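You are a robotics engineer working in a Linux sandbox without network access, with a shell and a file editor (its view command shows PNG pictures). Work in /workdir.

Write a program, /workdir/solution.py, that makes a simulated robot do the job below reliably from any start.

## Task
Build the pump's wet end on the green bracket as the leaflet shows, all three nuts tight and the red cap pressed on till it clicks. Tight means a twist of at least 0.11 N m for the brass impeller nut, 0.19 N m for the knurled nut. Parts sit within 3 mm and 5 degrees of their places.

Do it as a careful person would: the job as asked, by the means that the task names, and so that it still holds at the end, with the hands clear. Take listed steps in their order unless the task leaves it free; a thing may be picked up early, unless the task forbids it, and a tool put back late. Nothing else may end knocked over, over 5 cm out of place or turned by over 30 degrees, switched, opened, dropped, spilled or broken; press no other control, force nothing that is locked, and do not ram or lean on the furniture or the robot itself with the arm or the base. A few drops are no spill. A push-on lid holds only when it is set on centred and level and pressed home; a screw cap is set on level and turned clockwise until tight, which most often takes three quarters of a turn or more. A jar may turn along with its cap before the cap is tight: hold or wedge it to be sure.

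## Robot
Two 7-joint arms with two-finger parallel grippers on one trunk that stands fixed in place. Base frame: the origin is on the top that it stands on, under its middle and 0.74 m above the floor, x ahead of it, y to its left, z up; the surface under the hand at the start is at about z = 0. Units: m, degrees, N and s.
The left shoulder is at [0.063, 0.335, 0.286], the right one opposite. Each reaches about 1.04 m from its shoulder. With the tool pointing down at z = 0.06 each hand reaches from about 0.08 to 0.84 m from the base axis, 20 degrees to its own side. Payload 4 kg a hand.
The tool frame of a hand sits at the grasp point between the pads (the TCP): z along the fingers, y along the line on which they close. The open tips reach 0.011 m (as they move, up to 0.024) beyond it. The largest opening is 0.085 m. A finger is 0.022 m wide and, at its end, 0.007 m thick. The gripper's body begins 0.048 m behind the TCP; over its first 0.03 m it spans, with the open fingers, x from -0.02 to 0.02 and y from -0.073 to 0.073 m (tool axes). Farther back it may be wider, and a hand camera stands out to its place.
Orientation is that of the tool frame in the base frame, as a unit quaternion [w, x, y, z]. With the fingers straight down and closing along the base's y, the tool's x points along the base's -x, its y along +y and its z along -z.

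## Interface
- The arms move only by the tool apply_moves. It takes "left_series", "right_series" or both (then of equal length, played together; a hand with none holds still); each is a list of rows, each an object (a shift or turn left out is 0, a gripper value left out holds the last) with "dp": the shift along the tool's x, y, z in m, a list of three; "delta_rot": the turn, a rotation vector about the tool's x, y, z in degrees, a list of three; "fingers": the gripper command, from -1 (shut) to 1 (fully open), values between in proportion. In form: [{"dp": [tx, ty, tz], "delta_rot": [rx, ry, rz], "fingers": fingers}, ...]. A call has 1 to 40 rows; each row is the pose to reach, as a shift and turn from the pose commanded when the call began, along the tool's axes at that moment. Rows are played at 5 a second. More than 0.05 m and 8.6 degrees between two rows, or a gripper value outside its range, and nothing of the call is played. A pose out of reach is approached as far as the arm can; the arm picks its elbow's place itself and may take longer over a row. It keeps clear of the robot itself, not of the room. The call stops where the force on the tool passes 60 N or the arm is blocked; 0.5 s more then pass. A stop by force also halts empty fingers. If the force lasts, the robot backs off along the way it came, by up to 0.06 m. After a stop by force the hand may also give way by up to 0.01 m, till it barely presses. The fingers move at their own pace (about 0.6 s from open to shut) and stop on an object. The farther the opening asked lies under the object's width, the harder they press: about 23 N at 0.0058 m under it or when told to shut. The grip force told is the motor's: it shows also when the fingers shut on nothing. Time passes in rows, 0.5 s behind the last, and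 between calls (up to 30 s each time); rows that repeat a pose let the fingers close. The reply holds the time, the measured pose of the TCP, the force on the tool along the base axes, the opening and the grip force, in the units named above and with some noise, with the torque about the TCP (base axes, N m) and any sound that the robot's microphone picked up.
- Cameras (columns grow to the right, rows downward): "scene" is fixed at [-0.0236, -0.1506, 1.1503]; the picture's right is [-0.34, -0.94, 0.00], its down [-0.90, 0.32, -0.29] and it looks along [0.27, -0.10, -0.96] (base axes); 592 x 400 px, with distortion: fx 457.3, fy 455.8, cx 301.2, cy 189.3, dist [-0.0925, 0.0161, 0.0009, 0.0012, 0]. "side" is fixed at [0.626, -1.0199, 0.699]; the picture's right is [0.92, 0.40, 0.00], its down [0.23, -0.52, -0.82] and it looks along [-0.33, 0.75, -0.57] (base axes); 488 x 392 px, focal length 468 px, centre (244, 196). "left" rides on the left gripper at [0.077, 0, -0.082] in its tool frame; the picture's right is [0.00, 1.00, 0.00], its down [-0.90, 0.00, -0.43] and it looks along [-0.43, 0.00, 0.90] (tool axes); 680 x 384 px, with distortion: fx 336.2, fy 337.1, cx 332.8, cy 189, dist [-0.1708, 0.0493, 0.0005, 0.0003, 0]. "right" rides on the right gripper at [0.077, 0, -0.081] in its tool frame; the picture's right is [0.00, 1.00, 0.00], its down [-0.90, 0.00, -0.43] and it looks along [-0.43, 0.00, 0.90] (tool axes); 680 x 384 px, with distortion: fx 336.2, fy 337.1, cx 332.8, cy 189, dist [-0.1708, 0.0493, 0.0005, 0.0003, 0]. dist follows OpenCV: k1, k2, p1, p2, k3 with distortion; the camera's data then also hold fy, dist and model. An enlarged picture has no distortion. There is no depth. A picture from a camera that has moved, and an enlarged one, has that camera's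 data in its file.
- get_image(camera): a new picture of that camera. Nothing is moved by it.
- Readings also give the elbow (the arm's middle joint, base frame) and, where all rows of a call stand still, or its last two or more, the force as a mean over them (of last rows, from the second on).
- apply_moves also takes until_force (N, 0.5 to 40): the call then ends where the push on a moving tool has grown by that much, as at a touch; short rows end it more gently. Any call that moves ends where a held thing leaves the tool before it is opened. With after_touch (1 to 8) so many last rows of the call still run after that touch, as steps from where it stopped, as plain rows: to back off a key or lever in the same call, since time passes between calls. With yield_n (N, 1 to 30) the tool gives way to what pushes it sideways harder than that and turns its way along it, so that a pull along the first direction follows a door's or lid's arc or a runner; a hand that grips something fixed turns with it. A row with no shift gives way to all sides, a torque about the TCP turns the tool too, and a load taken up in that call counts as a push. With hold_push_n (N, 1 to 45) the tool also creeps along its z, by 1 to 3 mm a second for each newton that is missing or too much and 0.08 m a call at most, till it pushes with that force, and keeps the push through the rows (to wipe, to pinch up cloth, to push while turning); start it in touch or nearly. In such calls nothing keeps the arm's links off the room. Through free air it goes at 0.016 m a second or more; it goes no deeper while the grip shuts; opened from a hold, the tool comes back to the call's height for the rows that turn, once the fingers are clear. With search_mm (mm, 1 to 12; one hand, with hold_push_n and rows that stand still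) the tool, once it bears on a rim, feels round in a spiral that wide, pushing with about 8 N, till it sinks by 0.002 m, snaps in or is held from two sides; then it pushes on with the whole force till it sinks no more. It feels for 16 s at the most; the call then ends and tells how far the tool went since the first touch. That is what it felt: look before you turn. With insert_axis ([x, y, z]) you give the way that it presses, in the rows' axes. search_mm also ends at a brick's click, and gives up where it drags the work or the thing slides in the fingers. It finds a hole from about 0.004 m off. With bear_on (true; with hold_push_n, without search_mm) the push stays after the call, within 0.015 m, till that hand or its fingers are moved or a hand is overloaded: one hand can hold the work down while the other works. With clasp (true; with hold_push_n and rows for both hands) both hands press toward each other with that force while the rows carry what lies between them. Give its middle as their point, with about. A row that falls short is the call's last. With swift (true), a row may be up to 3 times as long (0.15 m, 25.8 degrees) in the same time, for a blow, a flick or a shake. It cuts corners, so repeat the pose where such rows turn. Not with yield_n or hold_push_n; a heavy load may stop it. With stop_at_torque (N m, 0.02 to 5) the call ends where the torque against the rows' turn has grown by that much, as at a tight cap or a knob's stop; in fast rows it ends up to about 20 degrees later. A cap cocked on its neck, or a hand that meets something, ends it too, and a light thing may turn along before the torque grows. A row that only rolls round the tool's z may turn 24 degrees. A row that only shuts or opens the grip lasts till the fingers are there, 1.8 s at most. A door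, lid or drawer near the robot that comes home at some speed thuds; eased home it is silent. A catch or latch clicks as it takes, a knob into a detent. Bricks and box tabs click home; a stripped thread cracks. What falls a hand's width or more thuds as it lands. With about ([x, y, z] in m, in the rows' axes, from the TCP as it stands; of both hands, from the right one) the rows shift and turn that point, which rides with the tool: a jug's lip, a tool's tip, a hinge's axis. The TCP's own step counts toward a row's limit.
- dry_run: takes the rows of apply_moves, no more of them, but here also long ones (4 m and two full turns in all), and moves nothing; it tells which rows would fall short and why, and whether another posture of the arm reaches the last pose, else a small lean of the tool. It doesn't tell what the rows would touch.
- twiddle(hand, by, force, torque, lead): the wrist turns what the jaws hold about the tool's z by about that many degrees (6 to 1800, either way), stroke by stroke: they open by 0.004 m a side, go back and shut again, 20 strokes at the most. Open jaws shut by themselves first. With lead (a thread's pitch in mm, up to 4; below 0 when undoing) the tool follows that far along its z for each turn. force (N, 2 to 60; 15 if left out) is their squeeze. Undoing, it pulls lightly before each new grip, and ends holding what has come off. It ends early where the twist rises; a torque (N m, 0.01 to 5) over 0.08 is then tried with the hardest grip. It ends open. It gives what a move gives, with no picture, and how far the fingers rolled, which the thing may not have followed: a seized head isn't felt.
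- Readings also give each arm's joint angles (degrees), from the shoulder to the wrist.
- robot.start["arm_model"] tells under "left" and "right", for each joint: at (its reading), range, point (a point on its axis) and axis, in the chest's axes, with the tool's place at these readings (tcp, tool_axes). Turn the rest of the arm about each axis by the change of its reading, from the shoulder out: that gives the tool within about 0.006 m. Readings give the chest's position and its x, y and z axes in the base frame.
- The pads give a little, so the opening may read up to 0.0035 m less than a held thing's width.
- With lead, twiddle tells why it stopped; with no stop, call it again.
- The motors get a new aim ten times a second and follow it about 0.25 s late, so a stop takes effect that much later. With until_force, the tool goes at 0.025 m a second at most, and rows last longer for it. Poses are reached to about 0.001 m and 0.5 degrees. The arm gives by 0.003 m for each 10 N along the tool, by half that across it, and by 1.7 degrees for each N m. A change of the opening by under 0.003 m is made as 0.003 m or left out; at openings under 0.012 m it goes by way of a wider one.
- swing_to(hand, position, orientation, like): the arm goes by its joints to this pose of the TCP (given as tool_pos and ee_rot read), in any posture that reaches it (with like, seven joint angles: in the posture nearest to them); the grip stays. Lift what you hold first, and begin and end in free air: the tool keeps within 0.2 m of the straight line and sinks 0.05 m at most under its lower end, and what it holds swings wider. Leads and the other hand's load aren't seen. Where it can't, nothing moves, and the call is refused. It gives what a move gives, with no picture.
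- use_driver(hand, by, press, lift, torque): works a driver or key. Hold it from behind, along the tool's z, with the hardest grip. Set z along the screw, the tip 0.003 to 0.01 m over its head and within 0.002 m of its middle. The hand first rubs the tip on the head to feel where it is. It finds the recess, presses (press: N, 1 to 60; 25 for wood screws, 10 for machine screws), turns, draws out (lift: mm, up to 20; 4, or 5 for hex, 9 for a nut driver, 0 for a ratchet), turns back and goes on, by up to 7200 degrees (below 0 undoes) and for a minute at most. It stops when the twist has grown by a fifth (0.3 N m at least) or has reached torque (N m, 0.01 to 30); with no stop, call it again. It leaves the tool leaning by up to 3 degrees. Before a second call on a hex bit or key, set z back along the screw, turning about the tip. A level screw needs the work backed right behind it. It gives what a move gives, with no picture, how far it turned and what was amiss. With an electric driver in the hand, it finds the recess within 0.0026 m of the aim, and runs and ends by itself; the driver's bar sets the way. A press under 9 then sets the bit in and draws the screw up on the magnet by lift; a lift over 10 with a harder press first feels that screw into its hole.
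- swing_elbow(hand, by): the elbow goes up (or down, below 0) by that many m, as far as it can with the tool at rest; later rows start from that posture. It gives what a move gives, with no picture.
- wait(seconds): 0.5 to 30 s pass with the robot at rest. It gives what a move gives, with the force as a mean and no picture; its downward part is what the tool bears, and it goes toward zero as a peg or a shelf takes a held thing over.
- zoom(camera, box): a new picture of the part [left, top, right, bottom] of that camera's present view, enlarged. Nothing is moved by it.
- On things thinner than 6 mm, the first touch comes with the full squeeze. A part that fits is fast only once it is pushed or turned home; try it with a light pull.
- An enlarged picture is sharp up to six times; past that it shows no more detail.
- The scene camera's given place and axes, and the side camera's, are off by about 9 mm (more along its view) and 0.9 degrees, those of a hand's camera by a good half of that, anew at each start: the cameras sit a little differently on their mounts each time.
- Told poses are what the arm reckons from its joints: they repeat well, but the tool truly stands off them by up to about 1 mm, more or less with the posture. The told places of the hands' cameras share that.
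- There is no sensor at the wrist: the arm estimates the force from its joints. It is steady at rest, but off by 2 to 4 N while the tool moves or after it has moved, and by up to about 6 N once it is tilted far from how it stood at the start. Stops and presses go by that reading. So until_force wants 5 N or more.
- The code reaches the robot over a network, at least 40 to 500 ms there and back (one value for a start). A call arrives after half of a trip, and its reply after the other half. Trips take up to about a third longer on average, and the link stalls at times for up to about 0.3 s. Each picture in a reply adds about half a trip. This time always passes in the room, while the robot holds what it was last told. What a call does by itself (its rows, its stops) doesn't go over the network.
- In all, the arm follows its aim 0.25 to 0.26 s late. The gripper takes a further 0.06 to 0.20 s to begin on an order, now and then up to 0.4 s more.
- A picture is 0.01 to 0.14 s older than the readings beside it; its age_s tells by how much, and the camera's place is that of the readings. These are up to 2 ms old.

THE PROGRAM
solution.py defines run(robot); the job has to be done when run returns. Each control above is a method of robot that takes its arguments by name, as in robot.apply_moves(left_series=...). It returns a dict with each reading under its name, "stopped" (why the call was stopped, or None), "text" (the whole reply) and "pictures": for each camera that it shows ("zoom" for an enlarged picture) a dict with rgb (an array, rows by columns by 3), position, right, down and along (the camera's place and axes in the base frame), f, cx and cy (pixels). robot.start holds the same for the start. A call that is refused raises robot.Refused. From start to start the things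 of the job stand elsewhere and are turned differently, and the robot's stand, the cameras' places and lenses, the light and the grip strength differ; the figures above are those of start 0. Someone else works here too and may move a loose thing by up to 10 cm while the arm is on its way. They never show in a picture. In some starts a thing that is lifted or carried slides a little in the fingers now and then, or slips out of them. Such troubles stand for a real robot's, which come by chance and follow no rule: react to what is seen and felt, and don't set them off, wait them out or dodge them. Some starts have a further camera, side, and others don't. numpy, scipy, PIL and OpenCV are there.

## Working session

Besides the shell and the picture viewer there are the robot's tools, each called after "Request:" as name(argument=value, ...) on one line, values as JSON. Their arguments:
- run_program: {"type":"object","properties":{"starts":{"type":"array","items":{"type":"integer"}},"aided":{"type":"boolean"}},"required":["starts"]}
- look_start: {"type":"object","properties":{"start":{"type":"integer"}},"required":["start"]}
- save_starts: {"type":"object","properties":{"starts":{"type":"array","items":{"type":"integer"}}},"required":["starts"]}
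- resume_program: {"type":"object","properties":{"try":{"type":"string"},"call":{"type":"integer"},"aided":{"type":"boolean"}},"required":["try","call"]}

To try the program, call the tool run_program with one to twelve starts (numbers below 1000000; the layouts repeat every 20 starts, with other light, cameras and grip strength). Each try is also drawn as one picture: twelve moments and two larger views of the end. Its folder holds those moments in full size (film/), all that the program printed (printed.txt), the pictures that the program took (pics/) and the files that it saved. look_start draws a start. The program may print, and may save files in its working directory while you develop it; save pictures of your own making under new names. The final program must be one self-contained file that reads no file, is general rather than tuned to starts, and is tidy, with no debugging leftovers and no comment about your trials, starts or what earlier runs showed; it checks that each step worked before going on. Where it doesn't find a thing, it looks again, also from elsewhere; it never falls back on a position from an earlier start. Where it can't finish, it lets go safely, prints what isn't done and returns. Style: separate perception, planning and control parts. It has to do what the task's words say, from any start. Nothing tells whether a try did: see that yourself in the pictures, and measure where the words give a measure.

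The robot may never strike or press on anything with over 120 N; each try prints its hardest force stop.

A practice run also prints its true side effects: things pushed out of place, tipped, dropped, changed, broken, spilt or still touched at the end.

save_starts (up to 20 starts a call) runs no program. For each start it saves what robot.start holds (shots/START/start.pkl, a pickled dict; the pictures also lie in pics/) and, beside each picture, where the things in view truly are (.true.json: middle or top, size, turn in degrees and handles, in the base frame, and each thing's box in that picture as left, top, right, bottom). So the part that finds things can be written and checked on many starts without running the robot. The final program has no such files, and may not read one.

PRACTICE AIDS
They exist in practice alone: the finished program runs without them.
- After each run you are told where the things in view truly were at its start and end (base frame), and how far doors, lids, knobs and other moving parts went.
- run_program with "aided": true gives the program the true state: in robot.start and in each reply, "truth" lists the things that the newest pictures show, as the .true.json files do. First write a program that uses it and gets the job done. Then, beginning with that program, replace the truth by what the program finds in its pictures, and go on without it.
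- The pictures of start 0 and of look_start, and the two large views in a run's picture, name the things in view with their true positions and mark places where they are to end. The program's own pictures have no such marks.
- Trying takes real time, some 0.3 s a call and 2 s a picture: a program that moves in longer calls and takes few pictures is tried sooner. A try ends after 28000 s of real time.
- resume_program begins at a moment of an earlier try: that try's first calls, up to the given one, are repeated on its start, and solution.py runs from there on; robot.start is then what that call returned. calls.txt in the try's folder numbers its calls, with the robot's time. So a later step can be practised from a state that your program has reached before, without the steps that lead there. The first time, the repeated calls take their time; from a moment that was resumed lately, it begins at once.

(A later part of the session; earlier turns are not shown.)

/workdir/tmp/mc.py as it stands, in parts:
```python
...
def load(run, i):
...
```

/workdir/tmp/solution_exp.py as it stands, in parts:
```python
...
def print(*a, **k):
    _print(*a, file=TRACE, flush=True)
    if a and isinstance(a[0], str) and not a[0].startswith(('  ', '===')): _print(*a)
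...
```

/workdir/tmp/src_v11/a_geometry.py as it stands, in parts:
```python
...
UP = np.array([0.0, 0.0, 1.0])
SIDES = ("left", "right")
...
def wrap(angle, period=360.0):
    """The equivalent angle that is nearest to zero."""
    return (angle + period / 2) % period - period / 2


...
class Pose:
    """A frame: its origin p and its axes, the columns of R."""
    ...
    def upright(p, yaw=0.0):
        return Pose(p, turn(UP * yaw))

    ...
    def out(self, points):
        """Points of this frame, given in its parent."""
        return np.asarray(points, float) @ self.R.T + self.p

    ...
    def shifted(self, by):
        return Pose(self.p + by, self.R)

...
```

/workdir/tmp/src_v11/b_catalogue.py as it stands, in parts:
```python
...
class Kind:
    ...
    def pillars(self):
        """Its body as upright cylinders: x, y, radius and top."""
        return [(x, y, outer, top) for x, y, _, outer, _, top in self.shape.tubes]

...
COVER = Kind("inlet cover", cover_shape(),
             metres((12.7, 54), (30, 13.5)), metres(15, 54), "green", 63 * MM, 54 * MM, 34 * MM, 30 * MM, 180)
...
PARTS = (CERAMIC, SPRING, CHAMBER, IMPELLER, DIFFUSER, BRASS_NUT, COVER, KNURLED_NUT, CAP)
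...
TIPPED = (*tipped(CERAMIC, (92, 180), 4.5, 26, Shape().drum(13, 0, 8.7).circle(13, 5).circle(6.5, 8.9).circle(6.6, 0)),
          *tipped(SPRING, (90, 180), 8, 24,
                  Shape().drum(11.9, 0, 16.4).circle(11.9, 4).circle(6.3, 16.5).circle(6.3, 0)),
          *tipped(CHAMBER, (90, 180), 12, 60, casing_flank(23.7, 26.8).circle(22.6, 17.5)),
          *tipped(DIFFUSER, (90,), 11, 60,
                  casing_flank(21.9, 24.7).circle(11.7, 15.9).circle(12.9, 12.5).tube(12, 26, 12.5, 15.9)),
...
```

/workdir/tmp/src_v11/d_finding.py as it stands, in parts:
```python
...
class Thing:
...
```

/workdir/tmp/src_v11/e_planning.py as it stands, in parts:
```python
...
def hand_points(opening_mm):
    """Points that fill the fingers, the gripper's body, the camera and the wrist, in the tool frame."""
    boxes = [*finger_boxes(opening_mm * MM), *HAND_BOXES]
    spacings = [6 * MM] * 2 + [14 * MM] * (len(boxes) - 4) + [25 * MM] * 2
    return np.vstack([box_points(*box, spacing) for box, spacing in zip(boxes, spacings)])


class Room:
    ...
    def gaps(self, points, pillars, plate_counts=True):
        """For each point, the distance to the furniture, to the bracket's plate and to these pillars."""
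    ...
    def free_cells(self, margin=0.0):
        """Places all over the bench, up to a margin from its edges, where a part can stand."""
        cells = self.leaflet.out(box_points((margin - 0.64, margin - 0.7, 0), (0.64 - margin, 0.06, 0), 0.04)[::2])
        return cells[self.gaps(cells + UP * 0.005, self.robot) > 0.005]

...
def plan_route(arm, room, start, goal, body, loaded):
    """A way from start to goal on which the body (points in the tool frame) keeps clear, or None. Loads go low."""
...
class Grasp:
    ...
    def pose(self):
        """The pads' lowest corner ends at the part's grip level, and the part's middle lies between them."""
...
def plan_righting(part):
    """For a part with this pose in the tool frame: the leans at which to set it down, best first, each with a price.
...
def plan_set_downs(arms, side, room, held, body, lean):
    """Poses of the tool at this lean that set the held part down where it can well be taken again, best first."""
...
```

Request:
run_program(starts=[220,221,222,223,224,225,226,227,228,229,230,231], aided=false)

```text
start 220: the program ran to its end; ended at 1436 s after 547 calls; force stops 0; side effects: none; picture: runs/059_start220/film.png
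truly, at the start (base frame, m): ceramic seal ring middle [0.322, 0.009, 0.005], turned -21.0 degrees; spring seal middle [0.243, -0.159, 0.008], turned 63.0 degrees; steel seal chamber middle [0.12, 0.189, 0.014], turned 18.0 degrees; impeller middle [0.108, -0.118, 0.011], turned -20.0 degrees; impeller middle [0.16, -0.17, 0.011], turned 139.0 degrees; impeller middle [0.19, -0.092, 0.011], turned -131.0 degrees; diffuser ring middle [0.275, -0.426, 0.013], turned 15.0 degrees; diffuser ring middle [0.56, -0.439, 0.013], turned 135.0 degrees; inlet cover middle [0.58, -0.252, 0.027], turned 70.0 degrees; brass impeller nut middle [0.5, -0.164, 0.008], turned 28.0 degrees; knurled nut middle [0.715, -0.413, 0.009], turned -132.0 degrees; knurled nut middle [0.473, -0.293, 0.009], turned 126.0 degrees; red dust cap middle [0.461, -0.03, 0.008], turned 44.0 degrees; leaflet middle [0.586, 0.077, 0.133], turned -46.0 degrees
truly, at the end (base frame, m): ceramic seal ring middle [0.368, -0.127, 0.038], turned 162.0 degrees; spring seal middle [0.367, -0.128, 0.051], turned 71.0 degrees; steel seal chamber middle [0.368, -0.128, 0.048], turned 108.0 degrees; impeller middle [0.368, -0.127, 0.092], turned -47.0 degrees; impeller middle [0.368, -0.127, 0.114], turned 73.0 degrees; impeller middle [0.368, -0.127, 0.07], turned -167.0 degrees; diffuser ring middle [0.367, -0.127, 0.093], turned 50.0 degrees; diffuser ring middle [0.368, -0.127, 0.071], turned 115.0 degrees; inlet cover middle [0.367, -0.128, 0.129], turned -45.0 degrees; brass impeller nut middle [0.368, -0.127, 0.133], turned 90.0 degrees; knurled nut middle [0.405, -0.164, 0.127], turned 137.0 degrees; knurled nut middle [0.331, -0.09, 0.126], turned 127.0 degrees; red dust cap middle [0.367, -0.128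, 0.152], turned 94.0 degrees; leaflet middle [0.586, 0.077, 0.133], turned -46.0 degrees
The wet end is built.
real 783 cpu 56

start 221: the program ran to its end; ended at 1532 s after 555 calls; force stops 0; side effects: none; picture: runs/059_start221/film.png
truly, at the start (base frame, m): ceramic seal ring middle [0.388, 0.13, 0.005], turned 77.0 degrees; spring seal middle [0.299, 0.338, 0.008], turned -164.0 degrees; steel seal chamber middle [0.385, 0.265, 0.014], turned -35.0 degrees; impeller middle [0.206, 0.432, 0.011], turned 46.0 degrees; impeller middle [0.524, 0.42, 0.011], turned -97.0 degrees; impeller middle [0.368, 0.441, 0.011], turned -162.0 degrees; diffuser ring middle [0.227, 0.329, 0.013], turned -168.0 degrees; diffuser ring middle [0.402, 0.035, 0.013], turned -151.0 degrees; inlet cover middle [0.259, -0.124, 0.027], turned 88.0 degrees; brass impeller nut middle [0.103, -0.223, 0.008], turned 164.0 degrees; knurled nut middle [0.079, -0.024, 0.009], turned 140.0 degrees; knurled nut middle [0.308, -0.236, 0.009], turned 106.0 degrees; red dust cap middle [0.405, -0.125, 0.008], turned 60.0 degrees; leaflet middle [0.568, 0.096, 0.133], turned -93.0 degrees
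truly, at the end (base frame, m): ceramic seal ring middle [0.271, 0.15, 0.038], turned 47.0 degrees; spring seal middle [0.27, 0.15, 0.051], turned -101.0 degrees; steel seal chamber middle [0.27, 0.15, 0.048], turned -5.0 degrees; impeller middle [0.27, 0.15, 0.092], turned -154.0 degrees; impeller middle [0.27, 0.15, 0.07], turned 146.0 degrees; diffuser ring middle [0.27, 0.15, 0.093], turned 111.0 degrees; diffuser ring middle [0.27, 0.15, 0.071], turned -171.0 degrees; inlet cover middle [0.27, 0.15, 0.129], turned 90.0 degrees; brass impeller nut middle [0.27, 0.15, 0.133], turned -104.0 degrees; knurled nut middle [0.27, 0.202, 0.126], turned 131.0 degrees; knurled nut middle [0.27, 0.098, 0.127], turned -14.0 degrees; red dust cap middle [0.27, 0.151, 0.152], turned -159.0 degrees; leaflet middle [0.568, 0.096, 0.133], turned -93.0 degrees
The wet end is built.
real 790 cpu 48

start 222: the program ran to its end; ended at 1583 s after 576 calls; force stops 0; side effects: none; picture: runs/059_start222/film.png
truly, at the start (base frame, m): ceramic seal ring middle [0.25, 0.269, 0.005], turned 149.0 degrees; spring seal middle [0.275, 0.184, 0.008], turned -57.0 degrees; steel seal chamber middle [0.163, 0.213, 0.014], turned 46.0 degrees; impeller middle [0.392, 0.12, 0.011], turned -76.0 degrees; impeller middle [0.092, 0.087, 0.011], turned -62.0 degrees; impeller middle [0.235, 0.448, 0.011], turned 100.0 degrees; diffuser ring middle [0.134, -0.138, 0.013], turned -46.0 degrees; diffuser ring middle [0.247, -0.279, 0.013], turned 88.0 degrees; inlet cover middle [0.376, -0.258, 0.027], turned -32.0 degrees; brass impeller nut middle [0.191, -0.064, 0.008], turned 176.0 degrees; knurled nut middle [0.343, -0.061, 0.009], turned -71.0 degrees;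 knurled nut middle [0.369, -0.38, 0.009], turned -41.0 degrees; red dust cap middle [0.252, -0.148, 0.008], turned 70.0 degrees; leaflet middle [0.574, -0.03, 0.133], turned -88.0 degrees
truly, at the end (base frame, m): ceramic seal ring middle [0.27, 0.05, 0.038], turned 167.0 degrees; spring seal middle [0.27, 0.05, 0.051], turned -58.0 degrees; steel seal chamber middle [0.27, 0.05, 0.048], turned 31.0 degrees; impeller middle [0.27, 0.05, 0.07], turned -91.0 degrees; impeller middle [0.27, 0.05, 0.114], turned -32.0 degrees; diffuser ring middle [0.27, 0.049, 0.071], turned -142.0 degrees; diffuser ring middle [0.269, 0.05, 0.093], turned -24.0 degrees; inlet cover middle [0.27, 0.05, 0.129], turned -91.0 degrees; knurled nut middle [0.27, -0.002, 0.127], turned 166.0 degrees; knurled nut middle [0.27, 0.102, 0.126], turned 67.0 degrees; red dust cap middle [0.27, 0.05, 0.152], turned 93.0 degrees; leaflet middle [0.574, -0.03, 0.133], turned -88.0 degrees
Trouble with the diffuser ring: it is no longer as it was.
Trouble with the knurled nuts: it turns too hard, or the strokes slip, at about 0.20 N m.
The wet end is built.
real 882 cpu 54

start 223: the program ran to its end; ended at 1256 s after 518 calls; force stops 0; side effects: none; picture: runs/059_start223/film.png
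truly, at the start (base frame, m): ceramic seal ring middle [0.456, 0.335, 0.005], turned 121.0 degrees; spring seal middle [0.498, 0.442, 0.008], turned -59.0 degrees; steel seal chamber middle [0.248, 0.34, 0.014], turned 121.0 degrees; impeller middle [0.372, 0.327, 0.011], turned -154.0 degrees; impeller middle [0.182, -0.021, 0.011], turned 35.0 degrees; impeller middle [0.453, 0.204, 0.011], turned 61.0 degrees; diffuser ring middle [0.147, 0.238, 0.013], turned -54.0 degrees; diffuser ring middle [0.31, -0.176, 0.013], turned 176.0 degrees; inlet cover middle [0.217, -0.349, 0.027], turned -174.0 degrees; brass impeller nut middle [0.247, -0.076, 0.008], turned -58.0 degrees; knurled nut middle [0.139, -0.213, 0.009], turned -172.0 degrees; knurled nut middle [0.507, -0.121, 0.009], turned 35.0 degrees; red dust cap middle [0.206, 0.152, 0.008], turned 171.0 degrees; leaflet middle [0.62, 0.151, 0.133], turned -90.0 degrees; diffuser carton middle [0.64, 0.63, 0.06], turned -86.0 degrees
truly, at the end (base frame, m): ceramic seal ring middle [0.32, 0.101, 0.038], turned -171.0 degrees; spring seal middle [0.32, 0.1, 0.051], turned -51.0 degrees; steel seal chamber middle [0.319, 0.099, 0.048], turned 91.0 degrees; impeller middle [0.32, 0.1, 0.07], turned 148.0 degrees; impeller middle [0.32, 0.1, 0.092], turned 27.0 degrees; impeller middle [0.32, 0.1, 0.114], turned 88.0 degrees; diffuser ring middle [0.319, 0.1, 0.092], turned -87.0 degrees; diffuser ring middle [0.319, 0.1, 0.071], turned 156.0 degrees; inlet cover middle [0.32, 0.101, 0.129], turned -91.0 degrees; brass impeller nut middle [0.32, 0.1, 0.133], turned 37.0 degrees; knurled nut middle [0.32, 0.152, 0.126], turned 128.0 degrees; knurled nut middle [0.32, 0.048, 0.127], turned -175.0 degrees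; red dust cap middle [0.32, 0.101, 0.152], turned -174.0 degrees
The wet end is built.
real 727 cpu 41

start 224: the program ran to its end; ended at 1395 s after 618 calls; force stops 0; side effects: none; picture: runs/059_start224/film.png
truly, at the start (base frame, m): ceramic seal ring middle [0.392, 0.352, 0.005], turned 25.0 degrees; spring seal middle [0.324, 0.45, 0.008], turned 96.0 degrees; steel seal chamber middle [0.451, 0.277, 0.014], turned 22.0 degrees; impeller middle [0.473, 0.083, 0.011], turned -172.0 degrees; impeller middle [0.438, 0.532, 0.011], turned -170.0 degrees; impeller middle [0.199, 0.384, 0.011], turned 50.0 degrees; diffuser ring middle [0.456, -0.203, 0.013], turned 32.0 degrees; diffuser ring middle [0.118, -0.062, 0.013], turned -129.0 degrees; inlet cover middle [0.332, 0.029, 0.027], turned 171.0 degrees; brass impeller nut middle [0.212, 0.057, 0.008], turned 63.0 degrees; knurled nut middle [0.45, 0.167, 0.009], turned 14.0 degrees; knurled nut middle [0.256, -0.195, 0.009], turned -138.0 degrees; red dust cap middle [0.201, 0.297, 0.008], turned -97.0 degrees; leaflet middle [0.624, 0.274, 0.133], turned -89.0 degrees
truly, at the end (base frame, m): ceramic seal ring middle [0.321, 0.2, 0.038], turned -126.0 degrees; spring seal middle [0.32, 0.2, 0.051], turned -5.0 degrees; steel seal chamber middle [0.321, 0.2, 0.048], turned 97.0 degrees; impeller middle [0.32, 0.2, 0.092], turned -91.0 degrees; impeller middle [0.32, 0.2, 0.07], turned 29.0 degrees; impeller middle [0.32, 0.2, 0.114], turned -31.0 degrees; diffuser ring middle [0.32, 0.2, 0.071], turned 131.0 degrees; diffuser ring middle [0.32, 0.2, 0.093], turned -161.0 degrees; inlet cover middle [0.319, 0.201, 0.129], turned -90.0 degrees; brass impeller nut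 middle [0.32, 0.2, 0.134], turned 157.0 degrees; knurled nut middle [0.32, 0.148, 0.127], turned -125.0 degrees; knurled nut middle [0.32, 0.252, 0.126], turned 7.0 degrees; red dust cap middle [0.319, 0.201, 0.152], turned -158.0 degrees; leaflet middle [0.624, 0.274, 0.133], turned -89.0 degrees
Trouble with the ceramic seal ring: it is no longer as it was.
Trouble with the knurled nut: the arm fell short.
Trouble with the knurled nut: the knurled nut left the fingers.
The wet end is built.
real 826 cpu 59

start 225: the program ran to its end; ended at 8901 s after 5747 calls; force stops 0; side effects: none; picture: runs/059_start225/film.png
truly, at the start (base frame, m): ceramic seal ring middle [0.099, 0.09, 0.005], turned 103.0 degrees; spring seal middle [0.094, 0.043, 0.008], turned -107.0 degrees; steel seal chamber middle [0.383, 0.271, 0.014], turned 41.0 degrees; impeller middle [0.104, -0.024, 0.011], turned -173.0 degrees; impeller middle [0.243, 0.145, 0.011], turned -22.0 degrees; impeller middle [0.137, 0.168, 0.011], turned 60.0 degrees; diffuser ring middle [0.374, -0.155, 0.013], turned 19.0 degrees; inlet cover middle [0.238, -0.328, 0.027], turned -54.0 degrees; brass impeller nut middle [0.31, 0.11, 0.008], turned -50.0 degrees; knurled nut middle [0.125, -0.199, 0.009], turned -74.0 degrees; knurled nut middle [0.074, -0.222, 0.009], turned 29.0 degrees; red dust cap middle [0.34, 0.018, 0.008], turned 138.0 degrees; leaflet middle [0.532, -0.03, 0.133], turned -89.0 degrees
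truly, at the end (base frame, m): ceramic seal ring middle [0.22, 0.0, 0.038], turned 102.0 degrees; spring seal middle [0.22, 0.0, 0.051], turned 3.0 degrees; steel seal chamber middle [0.22, 0.0, 0.048], turned 130.0 degrees; impeller middle [0.22, 0.0, 0.114], turned 25.0 degrees; impeller middle [0.22, 0.0, 0.07], turned -33.0 degrees; impeller middle [0.22, 0.0, 0.092], turned 86.0 degrees; diffuser ring middle [0.219, 0.0, 0.071], turned -82.0 degrees; diffuser ring middle [0.219, 0.0, 0.093], turned -20.0 degrees; inlet cover middle [0.08, -0.008, 0.027], turned -112.0 degrees; brass impeller nut middle [0.22, 0.0, 0.133], turned 22.0 degrees; knurled nut middle [0.125, -0.199, 0.009], turned -74.0 degrees; knurled nut middle [0.074, -0.222, 0.009], turned 29.0 degrees; red dust cap middle [0.34, 0.018, 0.008], turned 138.0 degrees
Trouble with the spring seal: the spring seal left the fingers.
Trouble with the inlet cover: the inlet cover left the fingers.
Trouble with the inlet cover: there is no free place to set it down.
Trouble with the inlet cover: none is to be seen within reach.
Trouble with the inlet cover: none is to be seen within reach.
Trouble with the inlet cover: none is to be seen within reach.
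Trouble with the inlet cover: none is to be seen within reach.
Trouble with the inlet cover: none is to be seen within reach.
Trouble with the inlet cover: none is to be seen within reach.
Trouble with the inlet cover: none is to be seen within reach.
Trouble with the inlet cover: none is to be seen within reach.
Trouble with the inlet cover: none is to be seen within reach.
Trouble with the inlet cover: none is to be seen within reach.
Trouble with the inlet cover: none is to be seen within reach.
Trouble with the inlet cover: none is to be seen within reach.
Trouble with the inlet cover: none is to be seen within reach.
Trouble with the inlet cover: none is to be seen within reach.
Trouble with the inlet cover: none is to be seen within reach.
Trouble with the inlet cover: none is to be seen within reach.
Trouble with the inlet cover: none is to be seen within reach.
Trouble with the inlet cover: none is to be seen within reach.
Trouble with the inlet cover: none is to be seen within reach.
Trouble with the inlet cover: none is to be seen within reach.
Trouble with the inlet cover: none is to be seen within reach.
Trouble with the inlet cover: none is to be seen within reach.
Trouble with the inlet cover: none is to be seen within reach.
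Trouble with the inlet cover: none is to be seen within reach.
Trouble with the inlet cover: none is to be seen within reach.
Trouble with the inlet cover: none is to be seen within reach.
Trouble with the inlet cover: none is to be seen within reach.
Trouble with the inlet cover: none is to be seen within reach.
Stopping: the inlet cover could not be managed.
Not done: inlet cover, knurled nut, knurled nut, red cap.
real 6874 cpu 3053

start 226: the program ran to its end; ended at 1186 s after 486 calls; force stops 0; side effects: none; picture: runs/059_start226/film.png
truly, at the start (base frame, m): ceramic seal ring middle [0.27, 0.202, 0.005], turned 166.0 degrees; spring seal middle [0.166, 0.151, 0.008], turned -1.0 degrees; steel seal chamber middle [0.212, 0.093, 0.014], turned -43.0 degrees; impeller middle [0.23, -0.026, 0.011], turned -64.0 degrees; impeller middle [0.052, -0.09, 0.011], turned 121.0 degrees; impeller middle [0.304, 0.007, 0.011], turned 142.0 degrees; diffuser ring middle [0.204, -0.186, 0.013], turned 86.0 degrees; diffuser ring middle [0.469, -0.054, 0.013], turned 78.0 degrees; inlet cover middle [0.692, -0.293, 0.027], turned -19.0 degrees; brass impeller nut middle [0.566, -0.308, 0.008], turned 133.0 degrees; knurled nut middle [0.536, -0.127, 0.009], turned 20.0 degrees; knurled nut middle [0.541, -0.42, 0.009], turned 62.0 degrees; red dust cap middle [0.483, -0.253, 0.008], turned 164.0 degrees; leaflet middle [0.579, 0.084, 0.133], turned -45.0 degrees
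truly, at the end (base frame, m): ceramic seal ring middle [0.368, -0.127, 0.038], turned -147.0 degrees; spring seal middle [0.367, -0.127, 0.051], turned 12.0 degrees; steel seal chamber middle [0.368, -0.127, 0.048], turned 48.0 degrees; impeller middle [0.368, -0.127, 0.07], turned -108.0 degrees; impeller middle [0.368, -0.127, 0.114], turned 132.0 degrees; impeller middle [0.368, -0.127, 0.092], turned 12.0 degrees; diffuser ring middle [0.367, -0.128, 0.092], turned 91.0 degrees; diffuser ring middle [0.368, -0.128, 0.07], turned 43.0 degrees; inlet cover middle [0.368, -0.127, 0.129], turned 135.0 degrees; brass impeller nut middle [0.368, -0.127, 0.133], turned -122.0 degrees; knurled nut middle [0.331, -0.09, 0.126], turned 47.0 degrees; knurled nut middle [0.405, -0.164, 0.127], turned -120.0 degrees; red dust cap middle [0.368, -0.127, 0.152], turned -116.0 degrees; leaflet middle [0.579, 0.084, 0.133], turned -45.0 degrees
The wet end is built.
real 690 cpu 45

start 227: the program ran to its end; ended at 1401 s after 612 calls; force stops 0; side effects: none; picture: runs/059_start227/film.png
truly, at the start (base frame, m): ceramic seal ring middle [0.219, 0.173, 0.005], turned -39.0 degrees; spring seal middle [0.283, 0.228, 0.008], turned -140.0 degrees; steel seal chamber middle [0.173, 0.36, 0.014], turned 2.0 degrees; impeller middle [0.393, 0.289, 0.011], turned -95.0 degrees; impeller middle [0.32, 0.453, 0.011], turned -164.0 degrees; impeller middle [0.458, 0.217, 0.011], turned 151.0 degrees; diffuser ring middle [0.217, -0.032, 0.013], turned -48.0 degrees; diffuser ring middle [0.291, -0.36, 0.013], turned -8.0 degrees; inlet cover middle [0.358, -0.167, 0.027], turned -47.0 degrees; brass impeller nut middle [0.179, 0.119, 0.008],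 turned 91.0 degrees; knurled nut middle [0.131, -0.23, 0.009], turned -5.0 degrees; knurled nut middle [0.374, -0.279, 0.009], turned -49.0 degrees; red dust cap middle [0.449, -0.024, 0.008], turned -162.0 degrees; leaflet middle [0.626, 0.125, 0.133], turned -89.0 degrees; diffuser carton middle [0.64, 0.63, 0.06], turned -86.0 degrees
truly, at the end (base frame, m): ceramic seal ring middle [0.321, 0.1, 0.038], turned 11.0 degrees; spring seal middle [0.32, 0.1, 0.051], turned -145.0 degrees; steel seal chamber middle [0.32, 0.101, 0.048], turned 17.0 degrees; impeller middle [0.32, 0.1, 0.07], turned -149.0 degrees; impeller middle [0.32, 0.1, 0.114], turned 90.0 degrees; impeller middle [0.32, 0.1, 0.092], turned 150.0 degrees; diffuser ring middle [0.32, 0.101, 0.071], turned -58.0 degrees; diffuser ring middle [0.32, 0.101, 0.092], turned 116.0 degrees; inlet cover middle [0.319, 0.1, 0.129], turned 90.0 degrees; brass impeller nut middle [0.32, 0.1, 0.134], turned -56.0 degrees; knurled nut middle [0.32, 0.152, 0.126], turned 78.0 degrees; knurled nut middle [0.32, 0.048, 0.127], turned 130.0 degrees; red dust cap middle [0.319, 0.1, 0.152], turned -164.0 degrees
Trouble with the knurled nut: the knurled nut left the fingers.
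The wet end is built.
real 841 cpu 57

start 228: the program ran to its end; ended at 1416 s after 529 calls; force stops 0; side effects: none; picture: runs/059_start228/film.png
truly, at the start (base frame, m): ceramic seal ring middle [0.422, 0.149, 0.005], turned 96.0 degrees; spring seal middle [0.294, -0.029, 0.008], turned -150.0 degrees; steel seal chamber middle [0.417, 0.249, 0.014], turned -123.0 degrees; impeller middle [0.314, 0.32, 0.011], turned 151.0 degrees; impeller middle [0.354, 0.417, 0.011], turned 36.0 degrees; impeller middle [0.238, 0.439, 0.011], turned -155.0 degrees; diffuser ring middle [0.235, -0.3, 0.013], turned -118.0 degrees; diffuser ring middle [0.094, -0.05, 0.013], turned -3.0 degrees; inlet cover middle [0.354, -0.149, 0.027], turned -129.0 degrees; brass impeller nut middle [0.219, 0.154, 0.008], turned 98.0 degrees; knurled nut middle [0.316, -0.277, 0.009], turned -28.0 degrees; knurled nut middle [0.207, -0.036, 0.009], turned -173.0 degrees; red dust cap middle [0.16, 0.151, 0.008], turned -88.0 degrees; diffuser carton middle [0.64, 0.63, 0.06], turned -86.0 degrees; leaflet middle [0.63, 0.078, 0.133], turned -90.0 degrees
truly, at the end (base frame, m): ceramic seal ring middle [0.32, 0.1, 0.038], turned 19.0 degrees; spring seal middle [0.32, 0.1, 0.051], turned -142.0 degrees; steel seal chamber middle [0.32, 0.099, 0.048], turned 177.0 degrees; impeller middle [0.32, 0.1, 0.092], turned 147.0 degrees; impeller middle [0.32, 0.1, 0.07], turned -154.0 degrees; impeller middle [0.32, 0.1, 0.114], turned 27.0 degrees; diffuser ring middle [0.32, 0.1, 0.071], turned 147.0 degrees; diffuser ring middle [0.32, 0.1, 0.093], turned -53.0 degrees; inlet cover middle [0.32, 0.101, 0.129], turned -90.0 degrees; brass impeller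 nut middle [0.32, 0.1, 0.133], turned 142.0 degrees; knurled nut middle [0.32, 0.152, 0.126], turned -41.0 degrees; knurled nut middle [0.32, 0.048, 0.127], turned 16.0 degrees; red dust cap middle [0.32, 0.101, 0.152], turned -73.0 degrees
The wet end is built.
real 757 cpu 39

start 229: the program ran to its end; ended at 1274 s after 533 calls; force stops 0; side effects: none; picture: runs/059_start229/film.png
truly, at the start (base frame, m): ceramic seal ring middle [0.538, 0.107, 0.005], turned -108.0 degrees; spring seal middle [0.297, 0.204, 0.008], turned 75.0 degrees; steel seal chamber middle [0.349, 0.302, 0.014], turned -64.0 degrees; impeller middle [0.368, 0.445, 0.011], turned 121.0 degrees; impeller middle [0.541, 0.223, 0.011], turned -32.0 degrees; impeller middle [0.554, 0.415, 0.011], turned -91.0 degrees; diffuser ring middle [0.262, -0.138, 0.013], turned 41.0 degrees; diffuser ring middle [0.057, 0.175, 0.013], turned 179.0 degrees; inlet cover middle [0.117, -0.056, 0.027], turned 44.0 degrees; brass impeller nut middle [0.48, 0.07, 0.008], turned -124.0 degrees; knurled nut middle [0.173, -0.092, 0.009], turned -121.0 degrees; knurled nut middle [0.21, 0.1, 0.009], turned -70.0 degrees; red dust cap middle [0.34, -0.077, 0.008], turned -16.0 degrees; leaflet middle [0.581, -0.098, 0.133], turned -136.0 degrees
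truly, at the end (base frame, m): ceramic seal ring middle [0.368, 0.127, 0.038], turned -100.0 degrees; spring seal middle [0.368, 0.128, 0.051], turned 25.0 degrees; steel seal chamber middle [0.368, 0.127, 0.048], turned -34.0 degrees; impeller middle [0.368, 0.128, 0.092], turned 45.0 degrees; impeller middle [0.367, 0.128, 0.114], turned -16.0 degrees; impeller middle [0.368, 0.127, 0.07], turned -135.0 degrees; diffuser ring middle [0.368, 0.128, 0.07], turned -29.0 degrees; diffuser ring middle [0.367, 0.127, 0.092], turned -101.0 degrees; inlet cover middle [0.368, 0.127, 0.129], turned -135.0 degrees; brass impeller nut middle [0.368, 0.127, 0.134], turned -91.0 degrees; knurled nut middle [0.331, 0.091, 0.127], turned -38.0 degrees; knurled nut middle [0.404, 0.164, 0.126], turned -88.0 degrees; red dust cap middle [0.368, 0.127, 0.152], turned -6.0 degrees
Trouble with the diffuser ring: it is no longer as it was.
The wet end is built.
real 743 cpu 56

start 230: the program ran to its end; ended at 1351 s after 572 calls; force stops 0; side effects: none; picture: runs/059_start230/film.png
truly, at the start (base frame, m): ceramic seal ring middle [0.415, 0.143, 0.005], turned 41.0 degrees; spring seal middle [0.06, 0.07, 0.008], turned -20.0 degrees; steel seal chamber middle [0.404, -0.166, 0.014], turned 40.0 degrees; impeller middle [0.301, 0.112, 0.011], turned -37.0 degrees; impeller middle [0.169, 0.008, 0.011], turned -166.0 degrees; impeller middle [0.259, -0.096, 0.011], turned 19.0 degrees; diffuser ring middle [0.444, -0.075, 0.013], turned -88.0 degrees; diffuser ring middle [0.673, -0.025, 0.013], turned -78.0 degrees; inlet cover middle [0.768, 0.114, 0.027], turned -39.0 degrees; brass impeller nut middle [0.741, -0.079, 0.008], turned 153.0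 degrees; knurled nut middle [0.522, 0.154, 0.009], turned -173.0 degrees; knurled nut middle [0.603, -0.031, 0.009], turned -100.0 degrees; red dust cap middle [0.622, -0.168, 0.008], turned -14.0 degrees; leaflet middle [0.431, 0.307, 0.133], turned -4.0 degrees
truly, at the end (base frame, m): ceramic seal ring middle [0.4, 0.02, 0.038], turned 56.0 degrees; spring seal middle [0.4, 0.02, 0.051], turned -57.0 degrees; steel seal chamber middle [0.4, 0.02, 0.048], turned 54.0 degrees; impeller middle [0.4, 0.02, 0.114], turned -1.0 degrees; impeller middle [0.4, 0.02, 0.07], turned -121.0 degrees; impeller middle [0.4, 0.02, 0.092], turned -121.0 degrees; diffuser ring middle [0.4, 0.02, 0.092], turned 11.0 degrees; diffuser ring middle [0.4, 0.02, 0.07], turned -68.0 degrees; inlet cover middle [0.399, 0.019, 0.129], turned 180.0 degrees; brass impeller nut middle [0.4, 0.02, 0.134], turned -124.0 degrees; knurled nut middle [0.348, 0.02, 0.126], turned -178.0 degrees; knurled nut middle [0.452, 0.02, 0.127], turned 52.0 degrees; red dust cap middle [0.399, 0.019, 0.152], turned -19.0 degrees; leaflet middle [0.431, 0.307, 0.133], turned -4.0 degrees
Trouble with the impeller: it is no longer as it was.
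The wet end is built.
real 738 cpu 51

start 231: the program ran to its end; ended at 1411 s after 578 calls; force stops 0; side effects: none; picture: runs/059_start231/film.png
truly, at the start (base frame, m): ceramic seal ring middle [0.077, 0.157, 0.005], turned 49.0 degrees; spring seal middle [0.172, 0.232, 0.008], turned 122.0 degrees; steel seal chamber middle [-0.065, 0.231, 0.014], turned 109.0 degrees; impeller middle [0.341, 0.022, 0.011], turned 159.0 degrees; impeller middle [0.315, 0.108, 0.011], turned -57.0 degrees; impeller middle [0.033, -0.107, 0.011], turned -72.0 degrees; diffuser ring middle [0.176, -0.09, 0.013], turned -151.0 degrees; diffuser ring middle [0.372, -0.386, 0.013], turned -152.0 degrees; inlet cover middle [0.414, -0.144, 0.027], turned -66.0 degrees; brass impeller nut middle [0.085, 0.107, 0.008], turned 101.0 degrees; knurled nut middle [0.287, -0.252, 0.009], turned -106.0 degrees; knurled nut middle [0.574, -0.069, 0.009], turned 130.0 degrees; red dust cap middle [0.57, -0.318, 0.008], turned 59.0 degrees; leaflet middle [0.462, 0.216, 0.133], turned -47.0 degrees
truly, at the end (base frame, m): ceramic seal ring middle [0.226, 0.014, 0.038], turned -134.0 degrees; spring seal middle [0.226, 0.014, 0.051], turned 106.0 degrees; steel seal chamber middle [0.226, 0.014, 0.048], turned 139.0 degrees; impeller middle [0.226, 0.014, 0.092], turned -166.0 degrees; impeller middle [0.226, 0.014, 0.07], turned -105.0 degrees; impeller middle [0.226, 0.014, 0.114], turned -106.0 degrees; diffuser ring middle [0.226, 0.014, 0.093], turned 124.0 degrees; diffuser ring middle [0.227, 0.014, 0.071], turned -12.0 degrees; inlet cover middle [0.225, 0.014, 0.129], turned -45.0 degrees; brass impeller nut middle [0.226, 0.014, 0.134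], turned -108.0 degrees; knurled nut middle [0.263, -0.023, 0.127], turned -168.0 degrees; knurled nut middle [0.189, 0.051, 0.126], turned 69.0 degrees; red dust cap middle [0.225, 0.015, 0.152], turned 125.0 degrees; leaflet middle [0.462, 0.216, 0.133], turned -47.0 degrees
Trouble with the knurled nut: it is no longer as it was.
The wet end is built.
real 812 cpu 78
```

```bash
cd /workdir; ls -la runs/059_start225/log.pkl; N=$(grep -a -n "=== step 9" runs/059_start225/trace.txt | cut -d: -f1); sed -n "$N,$((N+62))p" runs/059_start225/trace.txt | cut -c1-210
```

```text
-rw-r--r-- 1 agent agent 284346430 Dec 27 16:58 runs/059_start225/log.pkl
=== step 9 inlet cover call 419 real 495
  #421 t=898.7 apply r n=19  p=[238.3, -325.9, 110.5] yaw=-143.9 F=[-0.9, -0.4, 1.9] w=45.6 q=[19, 26, 2, 129, 11, 54, 11] 
  recognise [('inlet', 0.85)] [236.0, -328.0] -> inlet cover [237.1, -328.5, -0.5] yaw=126.2 tilt=0.0 s=0.82 
  take right lean=-30 yaw=-144 cost=83 suits=False
  scan 1 0.1 s; missing {}
  #424 t=901.5 apply r n=4 {'until_force': 8} p=[239.3, -326.3, 85.9] yaw=-143.9 F=[-2.2, 0.2, 2.1] w=45.6 q=[19, 30, 2, 130, 11, 49, 10] 
  #425 t=902.9 apply r n=3  p=[239.3, -326.2, 85.9] yaw=-143.9 F=[-2.2, 0.2, 1.8] w=45.6 q=[19, 30, 2, 130, 11, 49, 10] 
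  #426 t=904.4 apply r n=4  p=[240.9, -326.1, 84.8] yaw=-143.9 F=[-1.3, -0.2, 2.7] w=45.6 q=[19, 31, 2, 129, 11, 49, 10] 
  close inlet cover [237.2, -328.3, -0.7] yaw=126.2 tilt=0.0 s=0.82 
  #428 t=907.0 apply r n=5 {'until_force': 8} p=[240.4, -325.9, 54.7] yaw=-143.9 F=[-1.6, 0.3, 2.4] w=45.6 q=[20, 36, 4, 130, 11, 43, 10] 
  #429 t=908.1 apply r n=2  p=[240.6, -325.8, 54.8] yaw=-143.9 F=[-1.4, 0.2, 2.4] w=45.6 q=[20, 36, 4, 130, 11, 43, 10] 
  close inlet cover [237.2, -328.7, -0.4] yaw=126.4 tilt=0.0 s=0.82 
  #431 t=909.9 apply r n=2  p=[240.6, -325.9, 54.8] yaw=-144.0 F=[-1.4, 0.0, 2.1] w=34.0 q=[20, 36, 4, 130, 11, 43, 9] 
  #432 t=911.0 apply r n=2  p=[241.0, -326.0, 109.9] yaw=-144.0 F=[-2.3, -0.8, -1.7] w=34.0 q=[20, 27, 3, 128, 10, 54, 11] 
  #434 t=916.7 apply r n=38  p=[248.4, -106.6, 359.6] yaw=-173.2 F=[-1.6, -1.7, 2.3] w=0.0 q=[36, 16, 1, 86, -14, 105, -29] {'stopped': 'stopped in row 18 (right hand): the held thing left the tool; the command
Trouble with the inlet cover: the inlet cover left the fingers.
  #435 t=918.2 apply r n=2  p=[248.6, -106.4, 359.6] yaw=-173.3 F=[-1.7, -1.6, 1.6] w=30.0 q=[36, 16, 1, 86, -14, 105, -29] 
  #436 t=919.3 apply r n=2  p=[248.7, -106.7, 380.0] yaw=-173.3 F=[-2.3, -0.9, 0.9] w=30.0 q=[36, 15, 1, 83, -15, 109, -30] 
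  #438 t=922.3 apply r n=9  p=[285.9, -103.9, 300.0] yaw=-169.9 F=[0.1, -0.3, 2.2] w=85.3 q=[42, 3, -3, 105, 0, 72, -35] 
  recognise [('inlet', 0.8), ('inlet', 0.79)] [185.0, -120.0] -> inlet cover108 [168.4, -115.6, -0.5] yaw=117.3 tilt=0.0 s=0.58 
  recognise [('inlet', 0.16)] [53.0, -49.0] -> None 
  scan 4 6.5 s; missing {}
  #445 t=930.0 apply r n=5  p=[225.4, 12.2, 420.7] yaw=-150.7 F=[0.4, -2.1, 1.2] w=85.3 q=[54, 10, -13, 75, 2, 95, -37] 
  #446 t=937.8 swing r n=0  p=[-17.6, -619.6, 499.4] yaw=74.9 F=[1.5, 0.4, 2.4] w=85.3 q=[-58, -1, 46, 72, 1, 109, 0] 
  #447 t=945.1 swing l n=0  p=[225.7, -11.7, 419.6] yaw=115.9 F=[-0.3, -1.4, -1.7] w=68.9 q=[64, 9, 0, 76, 0, 95, 0] 
  #449 t=948.9 apply l n=14  p=[168.6, -115.9, 90.9] yaw=117.2 F=[0.4, -0.4, -0.7] w=45.6 q=[73, 42, -2, 88, -1, 61, -12] 
  recognise [('inlet', 0.58)] [168.0, -116.0] -> inlet cover108 [168.0, -115.4, -0.4] yaw=117.5 tilt=0.0 s=0.58 
  take left lean=-12 yaw=118 cost=267 suits=False
  scan 1 0.2 s; missing {}
  #452 t=952.3 apply l n=2 {'until_force': 8} p=[167.5, -114.9, 91.6] yaw=117.6 F=[1.5, 0.4, -0.8] w=45.6 q=[74, 42, -2, 88, -1, 61, -12] 
  #453 t=953.6 apply l n=3  p=[167.7, -114.8, 91.7] yaw=117.8 F=[1.4, 0.5, -0.9] w=45.6 q=[74, 42, -2, 88, -1, 61, -12] 
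  close inlet cover108 [168.0, -115.4, -0.4] yaw=117.5 tilt=0.0 s=0.58 
  #454 t=956.8 apply l n=7 {'until_force': 8} p=[167.9, -115.3, 35.1] yaw=117.6 F=[1.4, -0.8, -0.4] w=45.6 q=[73, 48, -2, 90, -1, 54, -12] 
  #455 t=957.9 apply l n=2  p=[168.0, -115.4, 35.5] yaw=117.8 F=[1.5, -0.6, -0.5] w=45.6 q=[73, 47, -2, 90, -1, 54, -12] 
  close inlet cover108 [168.0, -115.4, -0.4] yaw=117.5 tilt=0.0 s=0.58 
  #456 t=959.4 apply l n=2  p=[168.0, -115.4, 35.5] yaw=117.6 F=[1.9, -0.5, -1.2] w=32.8 q=[73, 47, -2, 90, -1, 54, -12] 
  #457 t=960.6 apply l n=2  p=[167.9, -115.1, 90.4] yaw=117.7 F=[-0.3, 0.9, -2.5] w=32.8 q=[74, 42, -1, 88, -2, 61, -12] 
Trouble with the inlet cover: there is no free place to set it down.
  #458 t=963.3 apply l n=6  p=[168.2, -114.9, 200.8] yaw=117.8 F=[2.6, -1.3, -5.1] w=32.8 q=[73, 34, -2, 81, -2, 77, -12] 
  #460 t=967.9 apply l n=13  p=[169.1, -76.2, 299.9] yaw=70.1 F=[1.4, -2.8, -1.3] w=84.8 q=[54, 8, -13, 103, -12, 57, 48] {'heard': 'thud'}
  recognise [('inlet', 0.82), ('inlet', 0.71)] [80.0, -10.0] -> inlet cover [79.1, -7.2, -0.7] yaw=67.5 tilt=0.0 s=0.78 
  recognise [('knurl', 0.53), ('knurl', 0.52)] [60.0, -54.0] -> knurled nut [60.6, -54.8, -0.0] yaw=-0.1 tilt=0.0 s=0.30 
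  recognise [('inlet', 0.22), ('inlet', 0.21)] [166.0, -81.0] -> None 
  scan 4 8.0 s; missing {}
Trouble with the inlet cover: none is to be seen within reach.
  #468 t=975.7 apply l n=2  p=[168.7, -74.7, 320.6] yaw=70.2 F=[-1.2, -1.7, 0.0] w=84.8 q=[54, 6, -13, 100, -12, 60, 48] 
  #470 t=978.7 apply l n=5  p=[168.8, -75.4, 300.2] yaw=70.1 F=[0.1, -1.7, -0.7] w=84.8 q=[54, 7, -13, 103, -12, 57, 48] 
  recognise [('inlet', 0.79), ('inlet', 0.69)] [80.0, -10.0] -> inlet cover [78.9, -7.3, -0.6] yaw=67.5 tilt=0.0 s=0.78 
  recognise [('inlet', 0.68)] [72.0, -27.0] -> None 
  recognise [('knurl', 0.58), ('knurl', 0.51)] [73.0, 3.0] -> knurled nut [71.0, 6.4, 0.0] yaw=0.1 tilt=0.0 s=0.35 
  recognise [('knurl', 0.53), ('knurl', 0.49)] [59.0, -54.0] -> None 
  recognise [('knurl', 0.28)] [82.0, -49.0] -> None 
  recognise [('inlet', 0.22), ('inlet', 0.22)] [166.0, -81.0] -> None 
  scan 4 10.4 s; missing {'inlet cover': 1}
  #482 t=989.7 apply l n=7  p=[143.2, 21.1, 300.2] yaw=70.2 F=[0.3, -0.5, -0.2] w=84.8 q=[60, 3, -16, 105, 1, 72, 34] 
  recognise [('inlet', 0.73), ('inlet', 0.7)] [84.0, -7.0] -> inlet cover [78.9, -7.4, -0.2] yaw=67.5 tilt=0.0 s=0.82 
  recognise [('knurl', 0.52), ('knurl', 0.45)] [59.0, -55.0] -> None 
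  recognise [('knurl', 0.49), ('knurl', 0.48)] [99.0, 41.0] -> None 
  recognise [('inlet', 0.17)] [-194.0, 112.0] -> None 
  recognise [('inlet', 0.17)] [202.0, 59.0] -> None 
  recognise [('inlet', 0.16)] [162.0, -78.0] -> None 
  recognise [('inlet', 0.16)] [185.0, 58.0] -> None 
  scan 4 12.9 s; missing {'inlet cover': 1}
```

View /workdir/runs/059_start225/film.png

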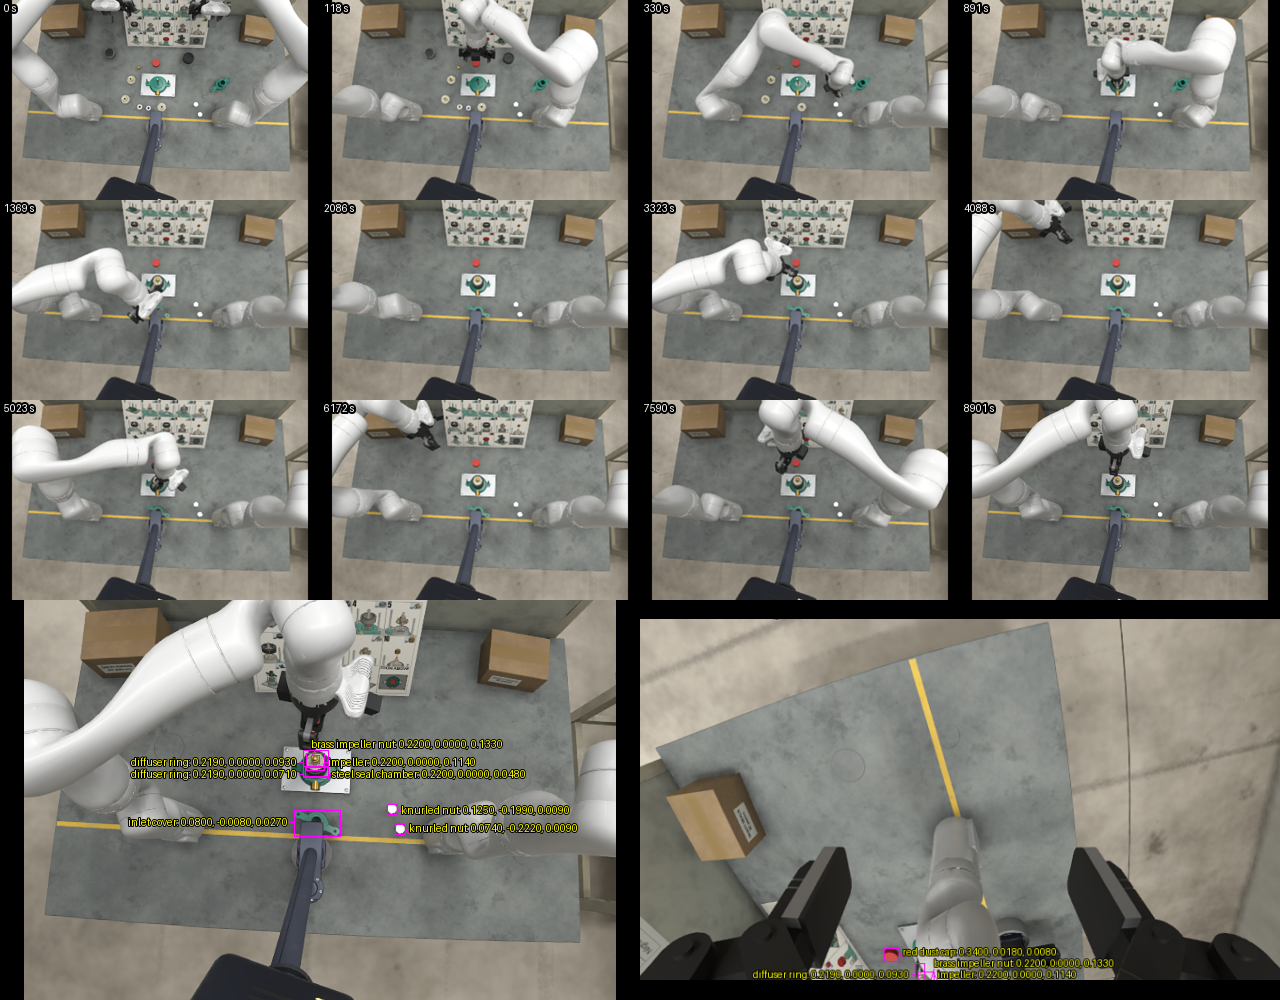

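```bash
cd /workdir; cat > tmp/sd.py <<'EOF'
exec(open('/workdir/tmp/mc.py').read().split("if __name__")[0])
run='059_start225'
arms,r=load(run,9); S=pickle.load(open(f'/workdir/runs/{run}/state9.pkl','rb')); K={k.name:k for k in PARTS}
r.loose=[Thing(K[n],Pose(*p),*s) for n,p,*s in S['loose'] if n!='inlet cover']
print([(t.kind.name,t.pose.p.round(2),round(t.score,2)) for t in r.loose], r.cartons)
k=[k for k in TIPPED if k.part is COVER][0]
t=Thing(k,Pose.upright([.168,-.1154,0],117.5))
g=Grasp(t,'left',117.6,-12,suits=False); held=Thing(COVER,g.part_in_hand)
body=np.vstack([hand_points(33),held.pose.out(COVER.hull)])
print(plan_righting(held.pose))
for _,lean in plan_righting(held.pose):
    t0=time.time(); goals=list(islice(plan_set_downs(arms,'left',r,held,body,lean),6))
    print(lean,len(goals),round(time.time()-t0,1),[(p.p.round(2).tolist(),round(wrap(p.yaw))) for p in goals])
    for p in goals[:3]:
        route=plan_route(arms['left'],r,g.hover,p.shifted(UP*.02),body,held); print('   route',route and len(route))
cells=r.free_cells(0.1); free=r.gaps(cells+UP*.003,r.pillars())-COVER.radius
for s in SIDES:
    span=np.linalg.norm((cells-arms[s].shoulder)[:,:2],axis=1); ok=(free>.025)&(span>.3)&(span<.66); print(s,ok.sum(),cells[ok][:,:2].round(2).tolist()[:30])
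EOF
python tmp/sd.py
```

```text
[('red cap', array([ 0.34,  0.02, -0.  ]), 0.79), ('knurled nut', array([ 0.07, -0.22, -0.  ]), 0.46), ('knurled nut', array([ 0.12, -0.2 , -0.  ]), 0.59)] {1: np.float64(0.37), -1: np.float64(0.37)}
[(np.float64(70.0), -30.000025646998722), (np.float64(167.99994870600256), 46.0), (np.float64(170.00005129399742), -35.0)]
-30.000025646998722 0 0.4 []
46.0 0 0.2 []
-35.0 0 0.3 []
left 16 [[-0.07, -0.14], [-0.06, -0.18], [-0.06, -0.22], [-0.03, -0.14], [-0.03, -0.18], [0.01, -0.14], [0.21, -0.25], [0.21, -0.29], [0.25, -0.21], [0.25, -0.25], [0.25, -0.29], [0.29, -0.21], [0.29, -0.25], [0.31, 0.51], [0.32, -0.21], [0.32, -0.25]]
right 31 [[-0.07, 0.26], [-0.07, 0.22], [-0.07, 0.18], [-0.07, 0.14], [-0.03, 0.18], [-0.03, 0.14], [0.01, 0.18], [0.01, 0.14], [0.04, 0.18], [0.05, 0.14], [0.08, 0.18], [0.12, 0.18], [0.16, 0.18], [0.2, 0.27], [0.2, 0.23], [0.2, 0.19], [0.24, 0.27], [0.24, 0.23], [0.24, 0.19], [0.25, -0.57], [0.28, 0.27], [0.28, 0.23], [0.28, 0.19], [0.29, -0.53], [0.29, -0.57], [0.31, 0.27], [0.32, 0.23], [0.32, 0.19], [0.33, -0.49], [0.33, -0.53]]
```

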